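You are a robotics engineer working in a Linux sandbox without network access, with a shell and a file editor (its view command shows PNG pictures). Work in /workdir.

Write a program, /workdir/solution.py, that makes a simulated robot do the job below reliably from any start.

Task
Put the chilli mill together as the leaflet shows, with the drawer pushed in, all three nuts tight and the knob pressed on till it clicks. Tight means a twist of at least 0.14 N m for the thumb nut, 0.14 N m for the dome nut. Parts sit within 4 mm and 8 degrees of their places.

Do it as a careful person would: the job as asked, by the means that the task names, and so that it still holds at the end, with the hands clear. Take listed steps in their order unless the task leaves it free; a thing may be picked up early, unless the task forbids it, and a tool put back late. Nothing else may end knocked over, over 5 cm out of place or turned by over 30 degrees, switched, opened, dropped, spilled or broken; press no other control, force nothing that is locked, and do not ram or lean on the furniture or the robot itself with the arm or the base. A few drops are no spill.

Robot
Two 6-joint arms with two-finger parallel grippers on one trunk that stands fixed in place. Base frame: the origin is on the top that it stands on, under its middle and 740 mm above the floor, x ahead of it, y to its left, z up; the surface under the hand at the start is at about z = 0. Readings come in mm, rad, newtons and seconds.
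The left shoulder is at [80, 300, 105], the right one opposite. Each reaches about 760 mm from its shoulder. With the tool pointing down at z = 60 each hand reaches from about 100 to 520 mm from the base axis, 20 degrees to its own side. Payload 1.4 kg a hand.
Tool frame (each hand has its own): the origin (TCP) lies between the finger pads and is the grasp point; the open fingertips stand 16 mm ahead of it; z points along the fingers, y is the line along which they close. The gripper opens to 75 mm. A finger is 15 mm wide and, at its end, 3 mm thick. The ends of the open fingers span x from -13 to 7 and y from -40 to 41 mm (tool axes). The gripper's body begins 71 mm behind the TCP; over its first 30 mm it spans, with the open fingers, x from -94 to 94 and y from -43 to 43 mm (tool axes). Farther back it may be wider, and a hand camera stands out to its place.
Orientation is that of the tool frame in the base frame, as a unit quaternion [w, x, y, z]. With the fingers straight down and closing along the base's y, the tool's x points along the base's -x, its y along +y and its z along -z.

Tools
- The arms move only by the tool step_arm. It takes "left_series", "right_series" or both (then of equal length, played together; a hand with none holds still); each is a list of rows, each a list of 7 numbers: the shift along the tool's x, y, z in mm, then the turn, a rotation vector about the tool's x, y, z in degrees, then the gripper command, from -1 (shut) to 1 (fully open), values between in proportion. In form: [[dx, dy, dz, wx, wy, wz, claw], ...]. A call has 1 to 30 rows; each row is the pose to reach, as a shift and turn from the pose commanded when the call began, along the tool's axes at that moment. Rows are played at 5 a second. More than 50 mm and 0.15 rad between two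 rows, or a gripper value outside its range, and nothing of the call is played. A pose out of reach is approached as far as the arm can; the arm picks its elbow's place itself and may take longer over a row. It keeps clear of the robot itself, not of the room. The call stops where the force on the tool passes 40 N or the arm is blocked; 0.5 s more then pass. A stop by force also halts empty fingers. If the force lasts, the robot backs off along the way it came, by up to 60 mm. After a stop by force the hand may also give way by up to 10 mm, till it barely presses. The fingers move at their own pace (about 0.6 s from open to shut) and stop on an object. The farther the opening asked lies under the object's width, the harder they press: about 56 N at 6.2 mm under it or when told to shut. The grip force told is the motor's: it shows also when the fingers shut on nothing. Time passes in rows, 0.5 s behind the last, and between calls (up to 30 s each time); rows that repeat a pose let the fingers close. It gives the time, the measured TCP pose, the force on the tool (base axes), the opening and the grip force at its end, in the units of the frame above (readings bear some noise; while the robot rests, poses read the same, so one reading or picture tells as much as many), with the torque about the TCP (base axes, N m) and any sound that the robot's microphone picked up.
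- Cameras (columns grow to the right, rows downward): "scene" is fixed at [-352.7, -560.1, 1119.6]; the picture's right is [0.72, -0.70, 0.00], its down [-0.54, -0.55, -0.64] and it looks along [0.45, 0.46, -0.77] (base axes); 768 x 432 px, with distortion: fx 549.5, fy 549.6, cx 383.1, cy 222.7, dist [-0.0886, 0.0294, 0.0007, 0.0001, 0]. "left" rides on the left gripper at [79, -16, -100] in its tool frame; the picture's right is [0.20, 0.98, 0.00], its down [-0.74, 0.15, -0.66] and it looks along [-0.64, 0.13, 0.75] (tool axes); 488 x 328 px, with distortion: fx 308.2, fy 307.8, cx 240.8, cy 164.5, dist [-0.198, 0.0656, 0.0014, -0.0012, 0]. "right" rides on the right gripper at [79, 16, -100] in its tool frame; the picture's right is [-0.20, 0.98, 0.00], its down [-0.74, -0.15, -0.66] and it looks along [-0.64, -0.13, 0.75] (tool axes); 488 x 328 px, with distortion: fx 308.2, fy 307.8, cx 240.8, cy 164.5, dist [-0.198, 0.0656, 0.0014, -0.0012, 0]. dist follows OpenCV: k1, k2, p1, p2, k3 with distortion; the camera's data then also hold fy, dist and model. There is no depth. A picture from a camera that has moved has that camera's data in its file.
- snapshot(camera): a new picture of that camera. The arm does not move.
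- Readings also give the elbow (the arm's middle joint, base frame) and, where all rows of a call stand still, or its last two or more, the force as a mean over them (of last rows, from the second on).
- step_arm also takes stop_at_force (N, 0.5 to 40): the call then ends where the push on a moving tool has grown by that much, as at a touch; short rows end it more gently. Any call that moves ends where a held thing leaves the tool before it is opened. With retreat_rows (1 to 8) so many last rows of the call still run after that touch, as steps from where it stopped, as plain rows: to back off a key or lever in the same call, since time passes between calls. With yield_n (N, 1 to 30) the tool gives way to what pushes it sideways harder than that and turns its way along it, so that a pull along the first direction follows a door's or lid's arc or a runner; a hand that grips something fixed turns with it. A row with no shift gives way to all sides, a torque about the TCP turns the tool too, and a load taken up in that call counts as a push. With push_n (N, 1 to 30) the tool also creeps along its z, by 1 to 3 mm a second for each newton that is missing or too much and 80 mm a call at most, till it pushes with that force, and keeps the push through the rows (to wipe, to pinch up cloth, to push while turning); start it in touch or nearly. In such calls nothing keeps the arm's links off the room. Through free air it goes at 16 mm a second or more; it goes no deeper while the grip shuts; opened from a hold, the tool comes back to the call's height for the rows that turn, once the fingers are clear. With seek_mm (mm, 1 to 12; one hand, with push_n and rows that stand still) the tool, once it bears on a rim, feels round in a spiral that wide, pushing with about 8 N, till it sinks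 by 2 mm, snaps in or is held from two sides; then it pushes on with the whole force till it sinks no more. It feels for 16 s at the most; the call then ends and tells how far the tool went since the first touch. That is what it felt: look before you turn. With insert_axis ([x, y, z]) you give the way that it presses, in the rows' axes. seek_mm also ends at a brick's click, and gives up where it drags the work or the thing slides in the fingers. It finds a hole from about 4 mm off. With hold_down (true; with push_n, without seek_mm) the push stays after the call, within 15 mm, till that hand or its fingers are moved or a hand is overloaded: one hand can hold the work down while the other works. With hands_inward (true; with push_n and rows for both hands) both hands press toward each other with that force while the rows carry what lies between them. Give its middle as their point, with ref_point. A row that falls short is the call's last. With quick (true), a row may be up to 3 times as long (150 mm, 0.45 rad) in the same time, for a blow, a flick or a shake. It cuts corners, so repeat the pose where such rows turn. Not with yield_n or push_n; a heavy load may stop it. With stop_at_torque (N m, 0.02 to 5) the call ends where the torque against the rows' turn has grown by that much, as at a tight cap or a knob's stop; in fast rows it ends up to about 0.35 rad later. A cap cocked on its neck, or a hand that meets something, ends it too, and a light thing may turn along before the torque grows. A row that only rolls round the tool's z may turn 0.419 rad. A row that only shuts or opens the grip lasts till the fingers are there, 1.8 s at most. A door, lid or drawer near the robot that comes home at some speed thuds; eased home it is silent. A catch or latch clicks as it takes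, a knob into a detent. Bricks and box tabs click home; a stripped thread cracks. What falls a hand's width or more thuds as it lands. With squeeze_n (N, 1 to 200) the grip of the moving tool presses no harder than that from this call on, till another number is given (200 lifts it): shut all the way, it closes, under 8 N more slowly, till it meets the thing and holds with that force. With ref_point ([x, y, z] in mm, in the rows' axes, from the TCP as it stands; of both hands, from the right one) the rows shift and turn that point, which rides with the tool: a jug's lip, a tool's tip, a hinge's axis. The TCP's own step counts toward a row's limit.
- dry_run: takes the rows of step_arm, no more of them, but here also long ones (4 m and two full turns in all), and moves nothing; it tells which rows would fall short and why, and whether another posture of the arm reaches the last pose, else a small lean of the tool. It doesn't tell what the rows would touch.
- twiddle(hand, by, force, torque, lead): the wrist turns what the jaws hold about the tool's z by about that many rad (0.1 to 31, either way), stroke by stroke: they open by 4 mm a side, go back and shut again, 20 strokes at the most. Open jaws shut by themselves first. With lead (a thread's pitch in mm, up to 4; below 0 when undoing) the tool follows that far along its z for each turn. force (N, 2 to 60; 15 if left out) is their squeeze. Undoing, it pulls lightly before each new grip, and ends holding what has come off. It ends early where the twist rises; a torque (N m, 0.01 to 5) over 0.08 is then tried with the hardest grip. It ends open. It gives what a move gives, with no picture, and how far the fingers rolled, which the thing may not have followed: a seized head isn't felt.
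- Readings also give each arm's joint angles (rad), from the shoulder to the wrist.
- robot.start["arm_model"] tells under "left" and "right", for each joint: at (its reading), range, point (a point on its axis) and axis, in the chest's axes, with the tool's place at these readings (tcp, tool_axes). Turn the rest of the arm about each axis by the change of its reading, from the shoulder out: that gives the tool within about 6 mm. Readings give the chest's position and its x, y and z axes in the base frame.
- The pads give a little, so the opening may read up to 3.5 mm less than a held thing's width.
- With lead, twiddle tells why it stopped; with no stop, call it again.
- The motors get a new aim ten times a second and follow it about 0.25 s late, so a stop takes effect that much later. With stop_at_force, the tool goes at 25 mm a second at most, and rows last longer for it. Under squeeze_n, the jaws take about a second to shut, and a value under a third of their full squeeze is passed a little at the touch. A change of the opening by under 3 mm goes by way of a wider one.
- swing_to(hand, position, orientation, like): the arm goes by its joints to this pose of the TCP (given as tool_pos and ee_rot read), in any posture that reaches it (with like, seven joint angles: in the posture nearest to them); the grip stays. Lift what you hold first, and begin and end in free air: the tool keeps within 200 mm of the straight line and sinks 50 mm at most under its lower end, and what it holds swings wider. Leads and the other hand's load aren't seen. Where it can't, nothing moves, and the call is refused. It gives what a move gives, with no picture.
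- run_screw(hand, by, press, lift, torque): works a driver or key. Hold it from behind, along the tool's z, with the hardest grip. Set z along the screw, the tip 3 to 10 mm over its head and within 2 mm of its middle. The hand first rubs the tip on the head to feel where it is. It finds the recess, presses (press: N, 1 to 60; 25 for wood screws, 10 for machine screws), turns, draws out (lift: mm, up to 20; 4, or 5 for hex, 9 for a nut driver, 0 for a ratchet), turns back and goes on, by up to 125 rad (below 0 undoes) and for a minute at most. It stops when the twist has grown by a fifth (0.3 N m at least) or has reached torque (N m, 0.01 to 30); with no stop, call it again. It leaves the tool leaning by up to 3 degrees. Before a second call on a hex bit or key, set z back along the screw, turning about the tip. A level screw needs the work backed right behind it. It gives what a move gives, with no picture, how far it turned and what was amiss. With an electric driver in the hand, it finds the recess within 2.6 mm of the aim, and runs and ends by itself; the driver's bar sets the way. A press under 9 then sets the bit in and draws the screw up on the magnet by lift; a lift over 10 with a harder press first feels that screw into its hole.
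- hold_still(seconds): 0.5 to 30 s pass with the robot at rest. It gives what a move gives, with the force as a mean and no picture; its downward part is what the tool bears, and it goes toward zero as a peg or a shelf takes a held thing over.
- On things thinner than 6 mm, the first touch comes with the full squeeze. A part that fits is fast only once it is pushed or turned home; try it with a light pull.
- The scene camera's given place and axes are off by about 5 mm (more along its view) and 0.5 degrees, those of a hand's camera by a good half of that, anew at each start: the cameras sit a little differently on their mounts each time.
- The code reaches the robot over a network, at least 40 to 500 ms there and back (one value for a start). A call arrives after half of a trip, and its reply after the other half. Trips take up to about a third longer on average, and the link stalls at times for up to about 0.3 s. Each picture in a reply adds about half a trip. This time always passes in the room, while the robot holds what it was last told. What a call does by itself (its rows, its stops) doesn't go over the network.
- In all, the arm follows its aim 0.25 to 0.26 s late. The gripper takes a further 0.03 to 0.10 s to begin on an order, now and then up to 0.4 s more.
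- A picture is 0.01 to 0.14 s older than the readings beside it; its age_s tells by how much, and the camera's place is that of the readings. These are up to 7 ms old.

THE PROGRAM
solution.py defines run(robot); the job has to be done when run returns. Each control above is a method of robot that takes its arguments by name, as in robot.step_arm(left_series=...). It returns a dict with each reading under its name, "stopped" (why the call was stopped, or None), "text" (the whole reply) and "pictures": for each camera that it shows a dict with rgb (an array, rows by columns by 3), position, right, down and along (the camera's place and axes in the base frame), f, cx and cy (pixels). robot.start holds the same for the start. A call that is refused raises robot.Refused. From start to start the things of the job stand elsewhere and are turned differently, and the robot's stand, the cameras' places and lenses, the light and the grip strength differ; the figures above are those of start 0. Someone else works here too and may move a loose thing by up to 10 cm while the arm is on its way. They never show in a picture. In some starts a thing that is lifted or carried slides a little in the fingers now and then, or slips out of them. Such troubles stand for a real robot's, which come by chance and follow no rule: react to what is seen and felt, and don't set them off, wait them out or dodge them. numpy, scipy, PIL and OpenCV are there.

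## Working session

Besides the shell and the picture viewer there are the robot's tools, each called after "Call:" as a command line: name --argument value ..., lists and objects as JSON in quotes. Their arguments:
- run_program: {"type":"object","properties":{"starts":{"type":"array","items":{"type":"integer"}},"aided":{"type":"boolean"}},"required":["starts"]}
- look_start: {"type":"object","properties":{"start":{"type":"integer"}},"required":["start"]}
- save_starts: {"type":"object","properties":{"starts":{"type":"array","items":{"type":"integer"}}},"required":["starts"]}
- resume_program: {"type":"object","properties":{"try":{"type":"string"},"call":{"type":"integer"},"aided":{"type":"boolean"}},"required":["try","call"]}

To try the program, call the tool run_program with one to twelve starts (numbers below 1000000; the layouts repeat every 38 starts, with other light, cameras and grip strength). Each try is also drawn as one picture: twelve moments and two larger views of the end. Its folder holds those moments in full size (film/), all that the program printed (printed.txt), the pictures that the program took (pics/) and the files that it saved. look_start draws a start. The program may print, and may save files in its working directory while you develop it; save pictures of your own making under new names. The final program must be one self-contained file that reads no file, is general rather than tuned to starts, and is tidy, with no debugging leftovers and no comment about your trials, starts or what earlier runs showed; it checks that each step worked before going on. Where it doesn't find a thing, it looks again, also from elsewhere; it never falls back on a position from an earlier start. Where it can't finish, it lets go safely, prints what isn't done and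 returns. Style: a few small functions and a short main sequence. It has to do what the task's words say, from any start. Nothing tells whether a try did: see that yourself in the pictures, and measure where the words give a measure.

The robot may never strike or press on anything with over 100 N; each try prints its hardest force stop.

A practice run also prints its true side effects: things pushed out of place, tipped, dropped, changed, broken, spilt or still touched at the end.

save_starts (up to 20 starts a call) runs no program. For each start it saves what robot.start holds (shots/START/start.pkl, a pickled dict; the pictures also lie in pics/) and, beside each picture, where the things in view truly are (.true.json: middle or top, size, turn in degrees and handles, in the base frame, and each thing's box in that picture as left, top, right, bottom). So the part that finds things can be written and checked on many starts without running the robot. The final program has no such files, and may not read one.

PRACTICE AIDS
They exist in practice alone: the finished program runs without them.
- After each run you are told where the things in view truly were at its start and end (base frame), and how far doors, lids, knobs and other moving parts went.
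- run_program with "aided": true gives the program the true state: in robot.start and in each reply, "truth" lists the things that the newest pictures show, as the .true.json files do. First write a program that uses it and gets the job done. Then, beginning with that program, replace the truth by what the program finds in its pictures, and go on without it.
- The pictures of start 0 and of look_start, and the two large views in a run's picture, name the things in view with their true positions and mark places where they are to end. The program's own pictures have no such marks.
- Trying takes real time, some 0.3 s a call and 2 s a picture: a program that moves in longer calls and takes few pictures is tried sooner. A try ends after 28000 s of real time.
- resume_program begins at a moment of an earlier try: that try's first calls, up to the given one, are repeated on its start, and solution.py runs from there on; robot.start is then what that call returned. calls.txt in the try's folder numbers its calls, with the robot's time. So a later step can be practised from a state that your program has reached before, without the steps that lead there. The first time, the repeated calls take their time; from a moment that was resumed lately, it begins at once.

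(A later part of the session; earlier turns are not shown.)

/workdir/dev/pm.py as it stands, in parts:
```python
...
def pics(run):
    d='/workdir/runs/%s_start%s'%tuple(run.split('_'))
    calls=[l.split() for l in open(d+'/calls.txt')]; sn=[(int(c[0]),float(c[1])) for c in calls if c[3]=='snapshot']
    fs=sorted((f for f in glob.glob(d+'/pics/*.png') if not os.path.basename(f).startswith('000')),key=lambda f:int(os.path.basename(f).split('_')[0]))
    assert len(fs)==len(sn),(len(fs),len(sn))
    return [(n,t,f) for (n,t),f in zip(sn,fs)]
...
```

View /tmp/a226.png

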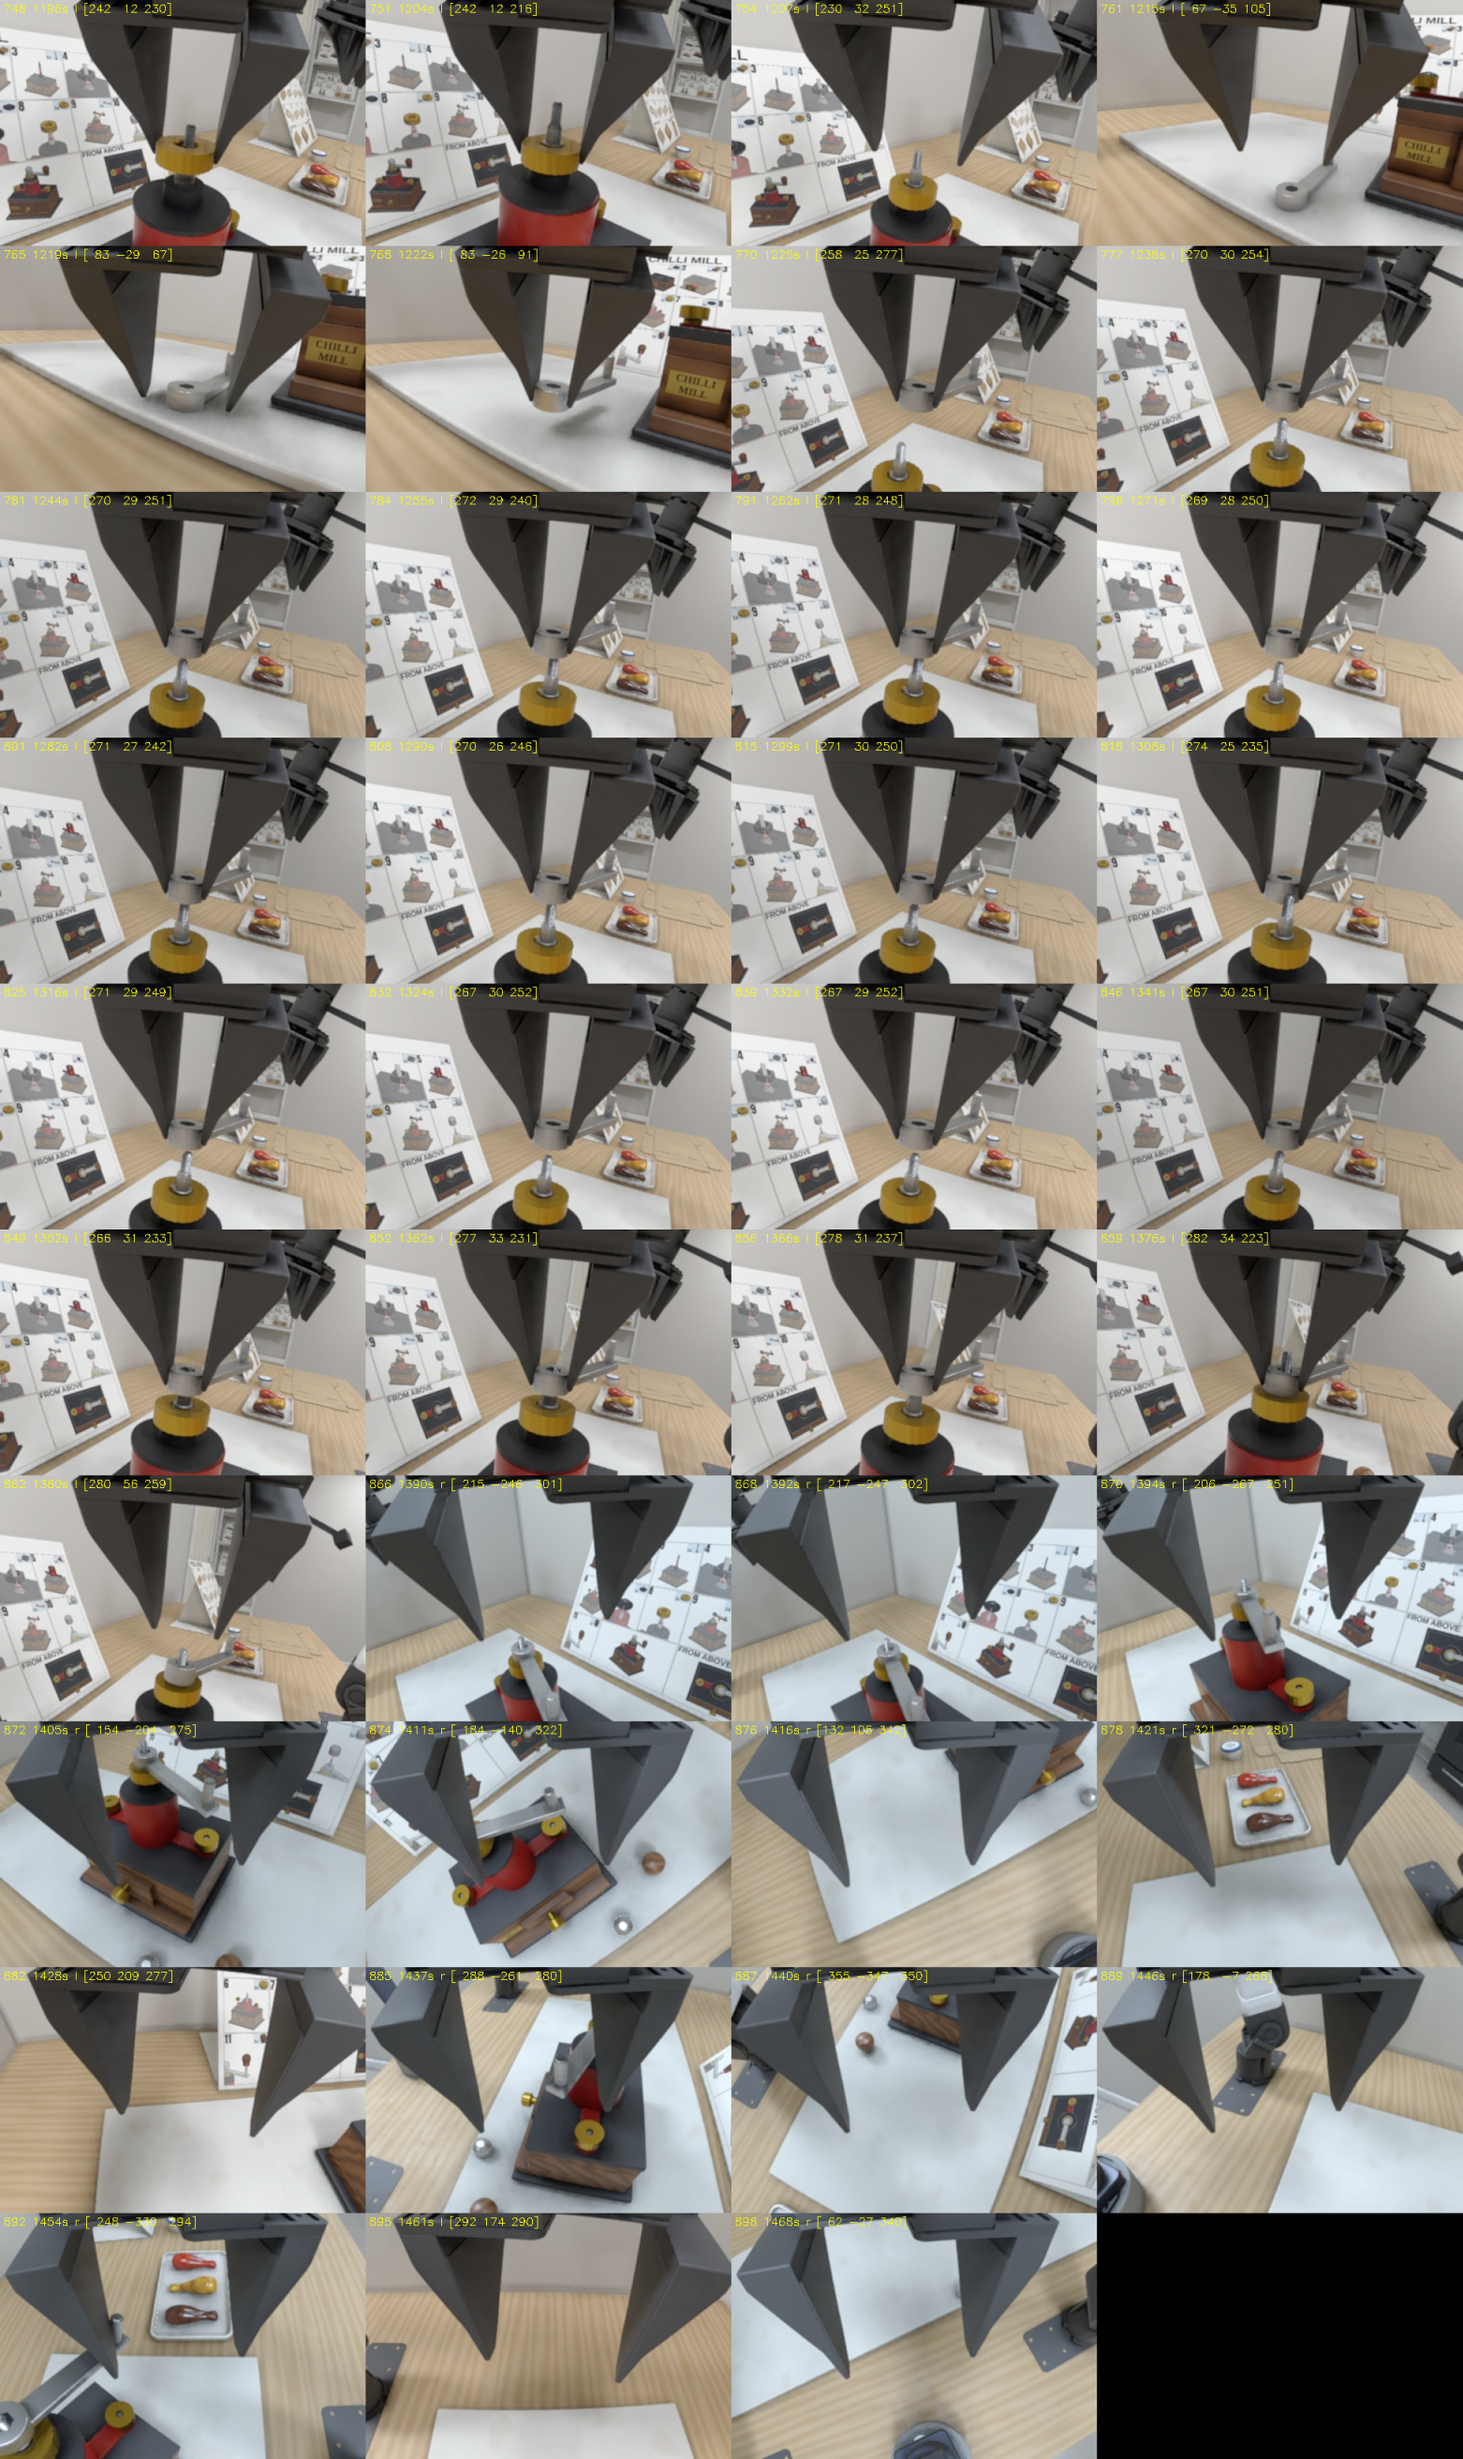

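View /tmp/a.png

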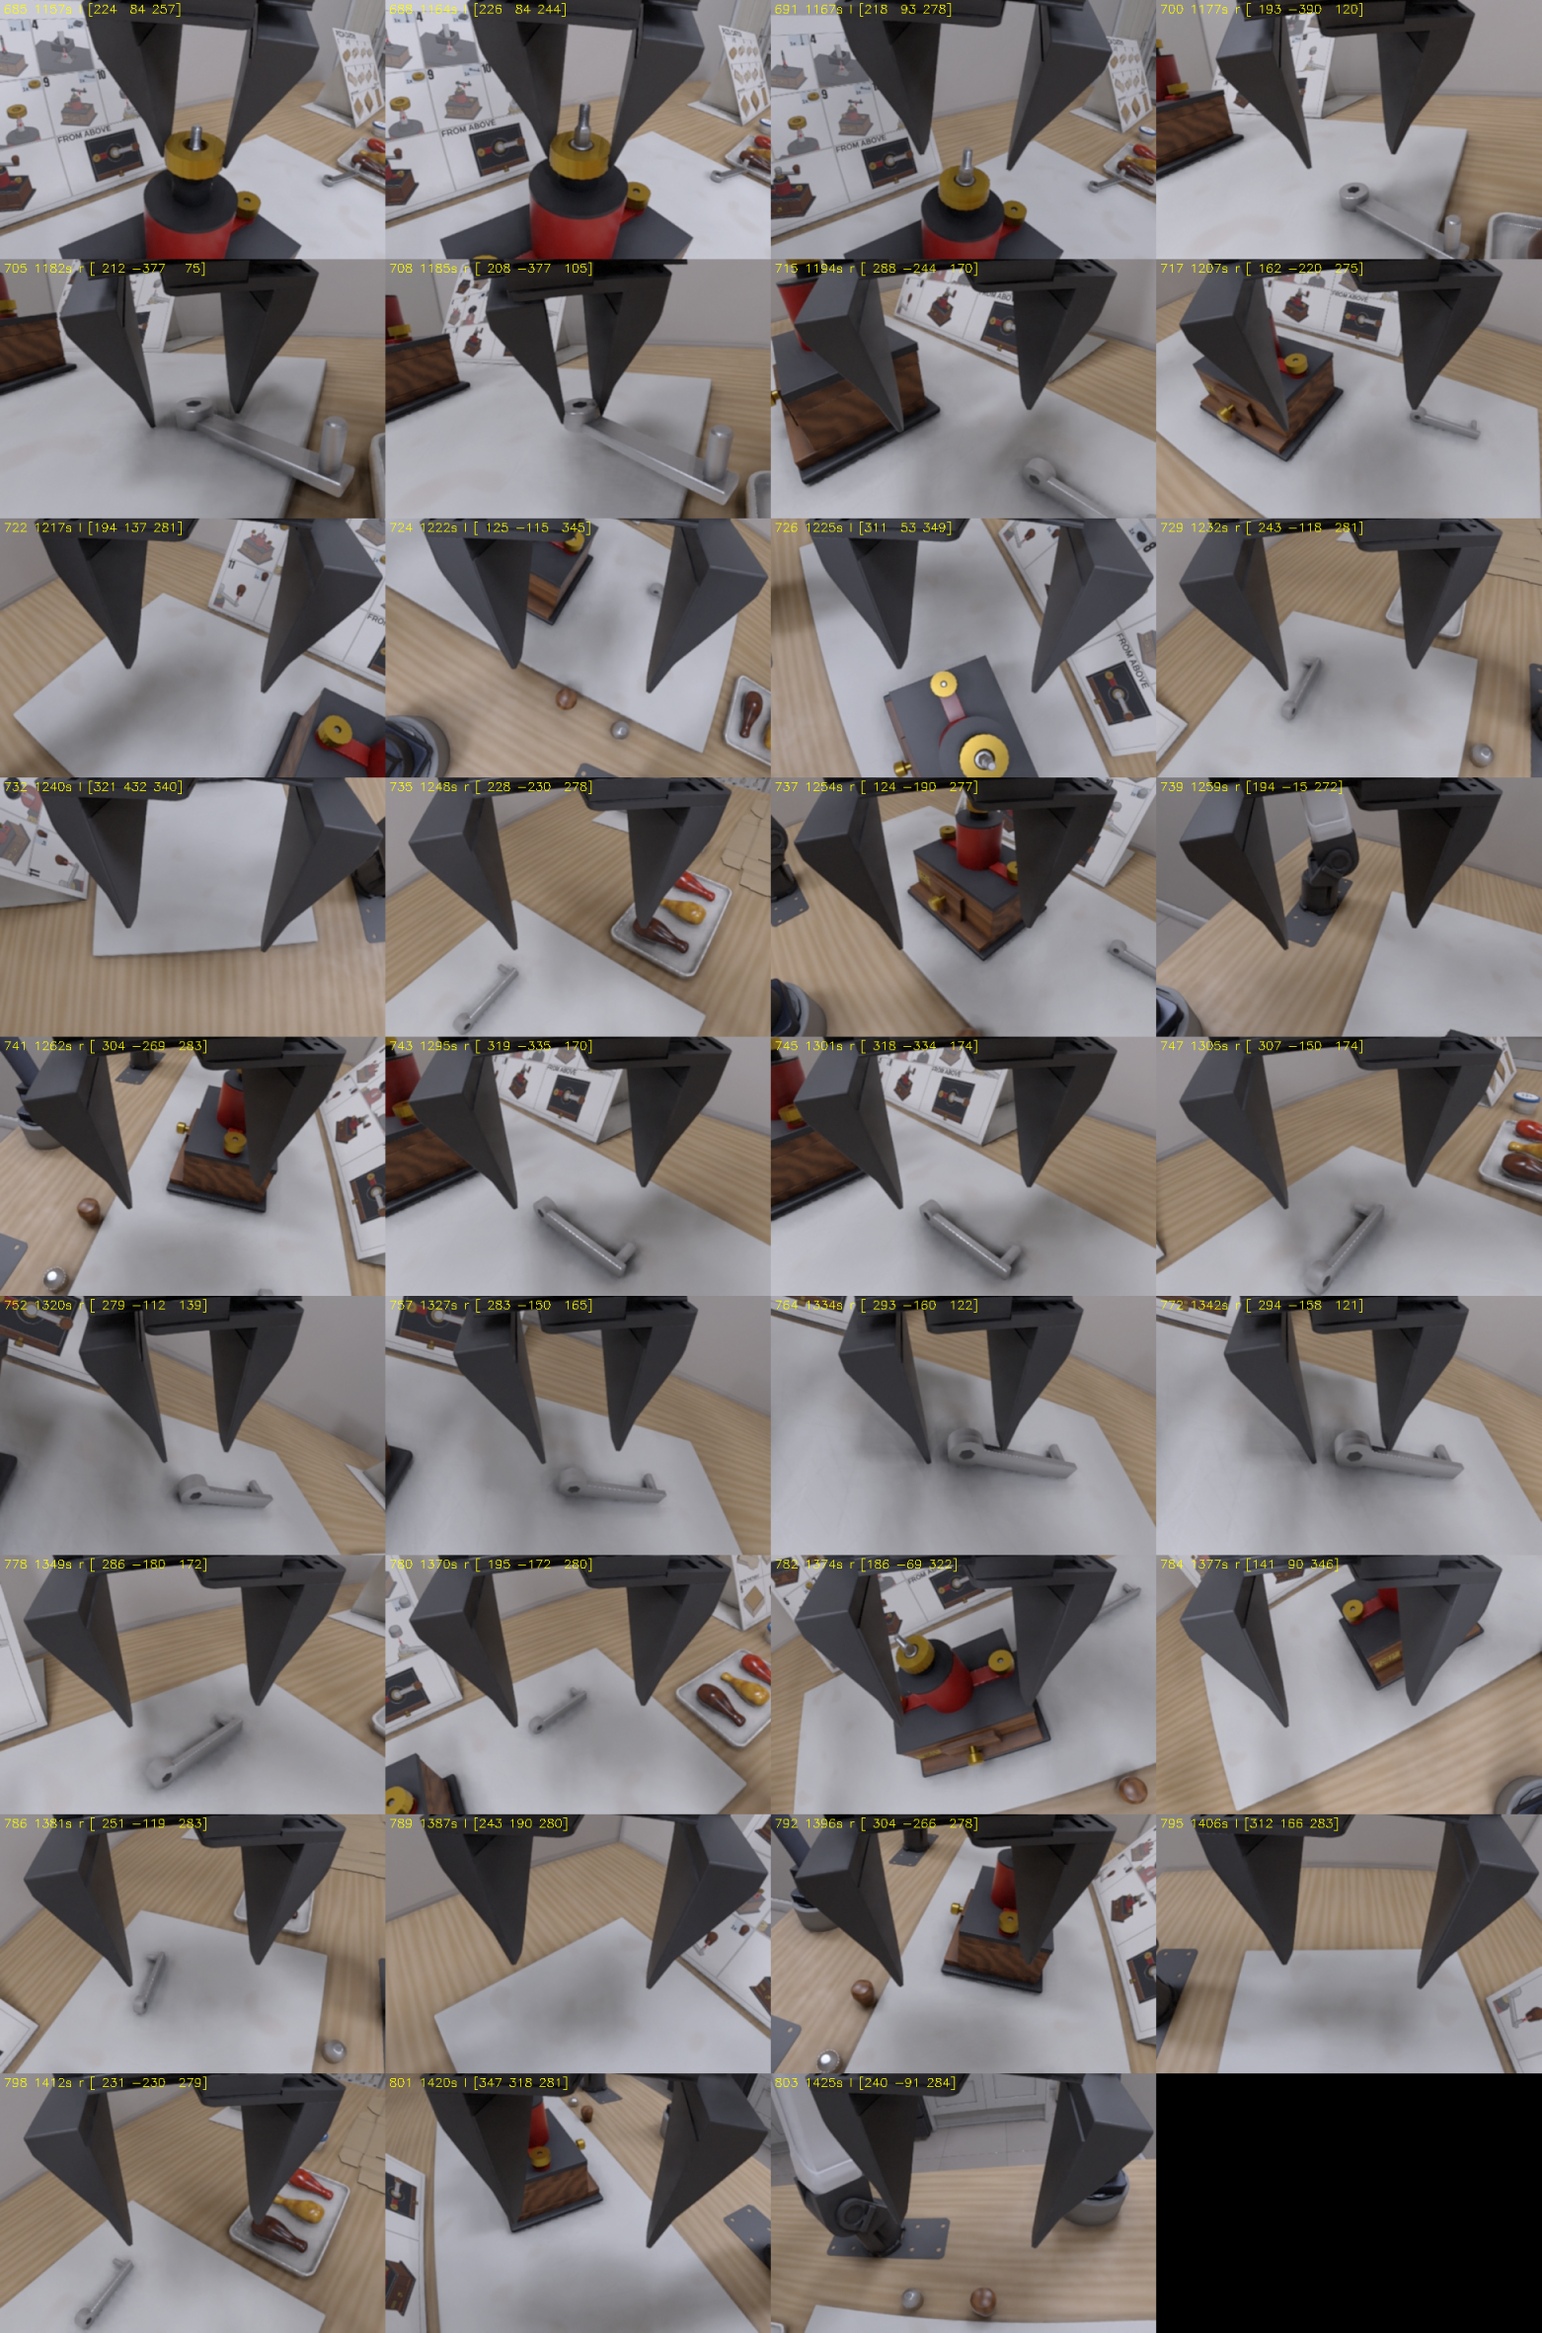

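```bash
cd /workdir/dev; cmp mill.py /workdir/solution.py && echo same; grep -n -i "open(\|pickle\|imwrite\|truth\|debug\|todo\|start [0-9]\|trial" /workdir/solution.py; grep -n "^import\|^from\|print(" /workdir/solution.py; python - <<'EOF'
import cv2,numpy as np,json
from pm import pics
ims=[]
for s in (256,250,224,225,227,229,230,231,233,234):
    im=cv2.imread(f'/workdir/runs/033_start{s}/film.png')[400:600,960:1280].copy(); cv2.putText(im,str(s),(250,30),0,.7,(0,255,255),2); ims.append(im)
cv2.imwrite('/tmp/ends.png',np.vstack([np.hstack(ims[:5]),np.hstack(ims[5:])]))
for run,lo,hi in (('033_228',40,690),('033_226',330,745)):
    ims=[]
    for n,t,f in pics(run):
        if lo<=n<=hi and 'scene' not in f:
            im=cv2.resize(cv2.imread(f)[::-1,::-1][90:,120:370],(112,106),interpolation=cv2.INTER_AREA).copy(); cv2.putText(im,'%d%s'%(n,f.split('_')[-1][0]),(2,11),0,.4,(0,255,255),1); ims.append(im)
    ims+=[ims[0]*0]*(-len(ims)%14); cv2.imwrite('/tmp/m%s.png'%run[4:],np.vstack([np.hstack(ims[i:i+14]) for i in range(0,len(ims),14)]))
EOF
```

```text
same
6:import re
7:from contextlib import suppress
8:from dataclasses import dataclass, field
9:from functools import cache, cached_property
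10:from itertools import product
12:import cv2
13:import numpy as np
14:from numpy.linalg import inv, norm
15:from scipy.ndimage import maximum_filter, minimum_filter
16:from scipy.spatial.transform import Rotation
2274:        print(trouble)
2310:    print('not done: ' + ', '.join(left) if left else 'the mill is put together')
```

View /tmp/ends.png

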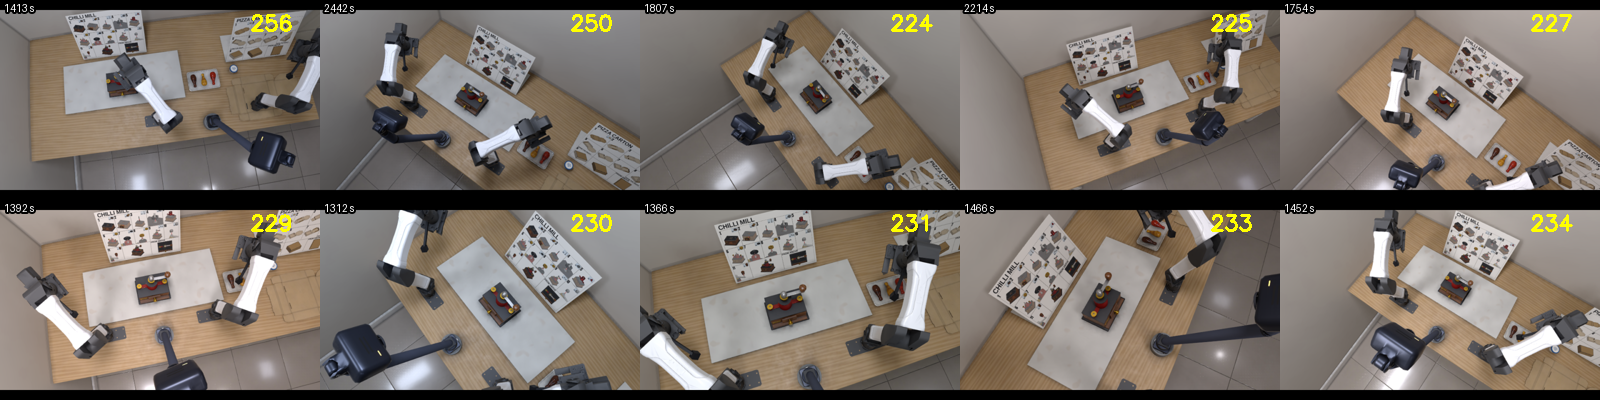

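View /tmp/m228.png

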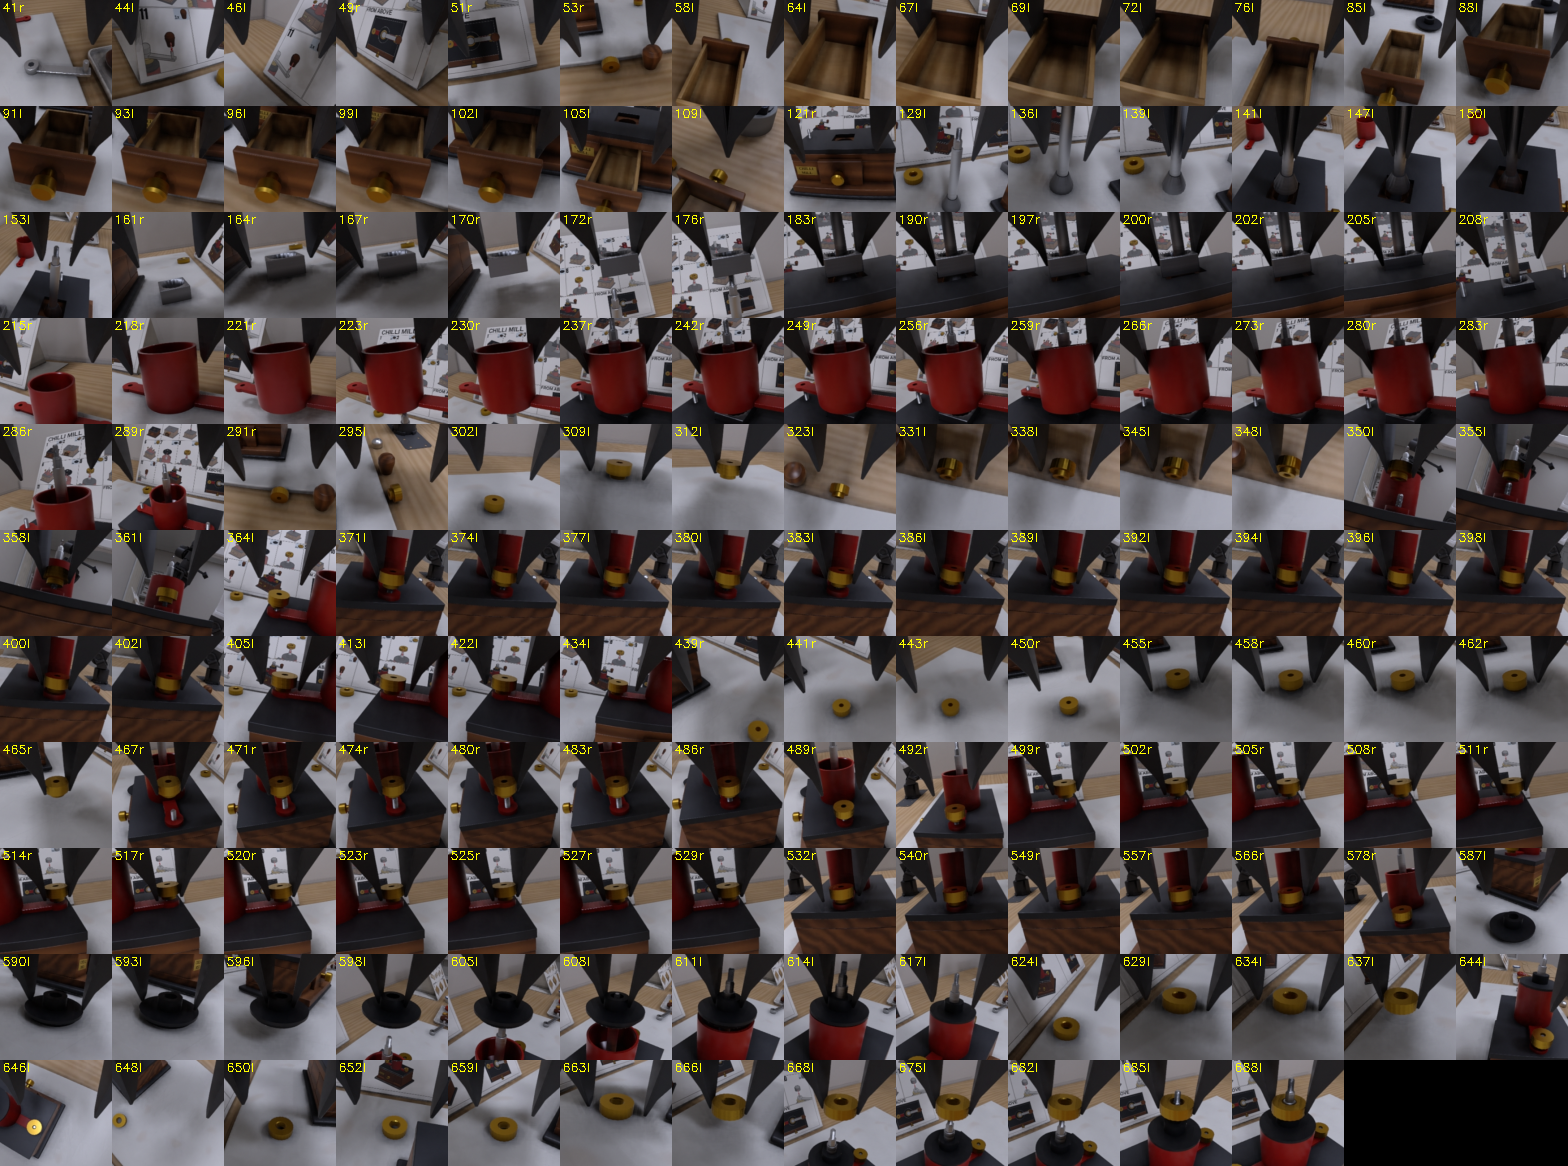

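View /tmp/m226.png

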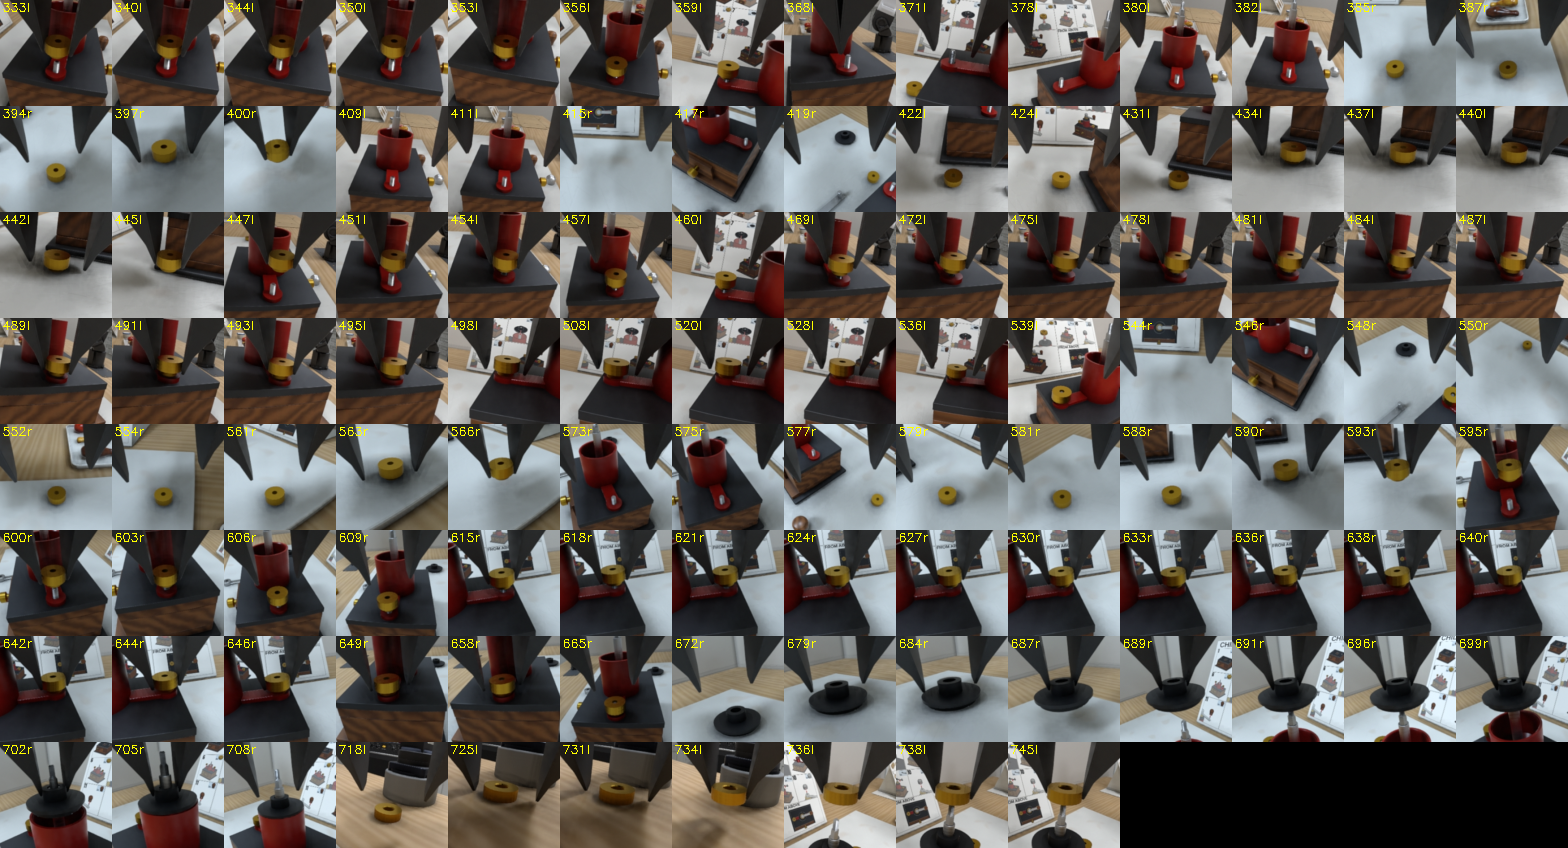

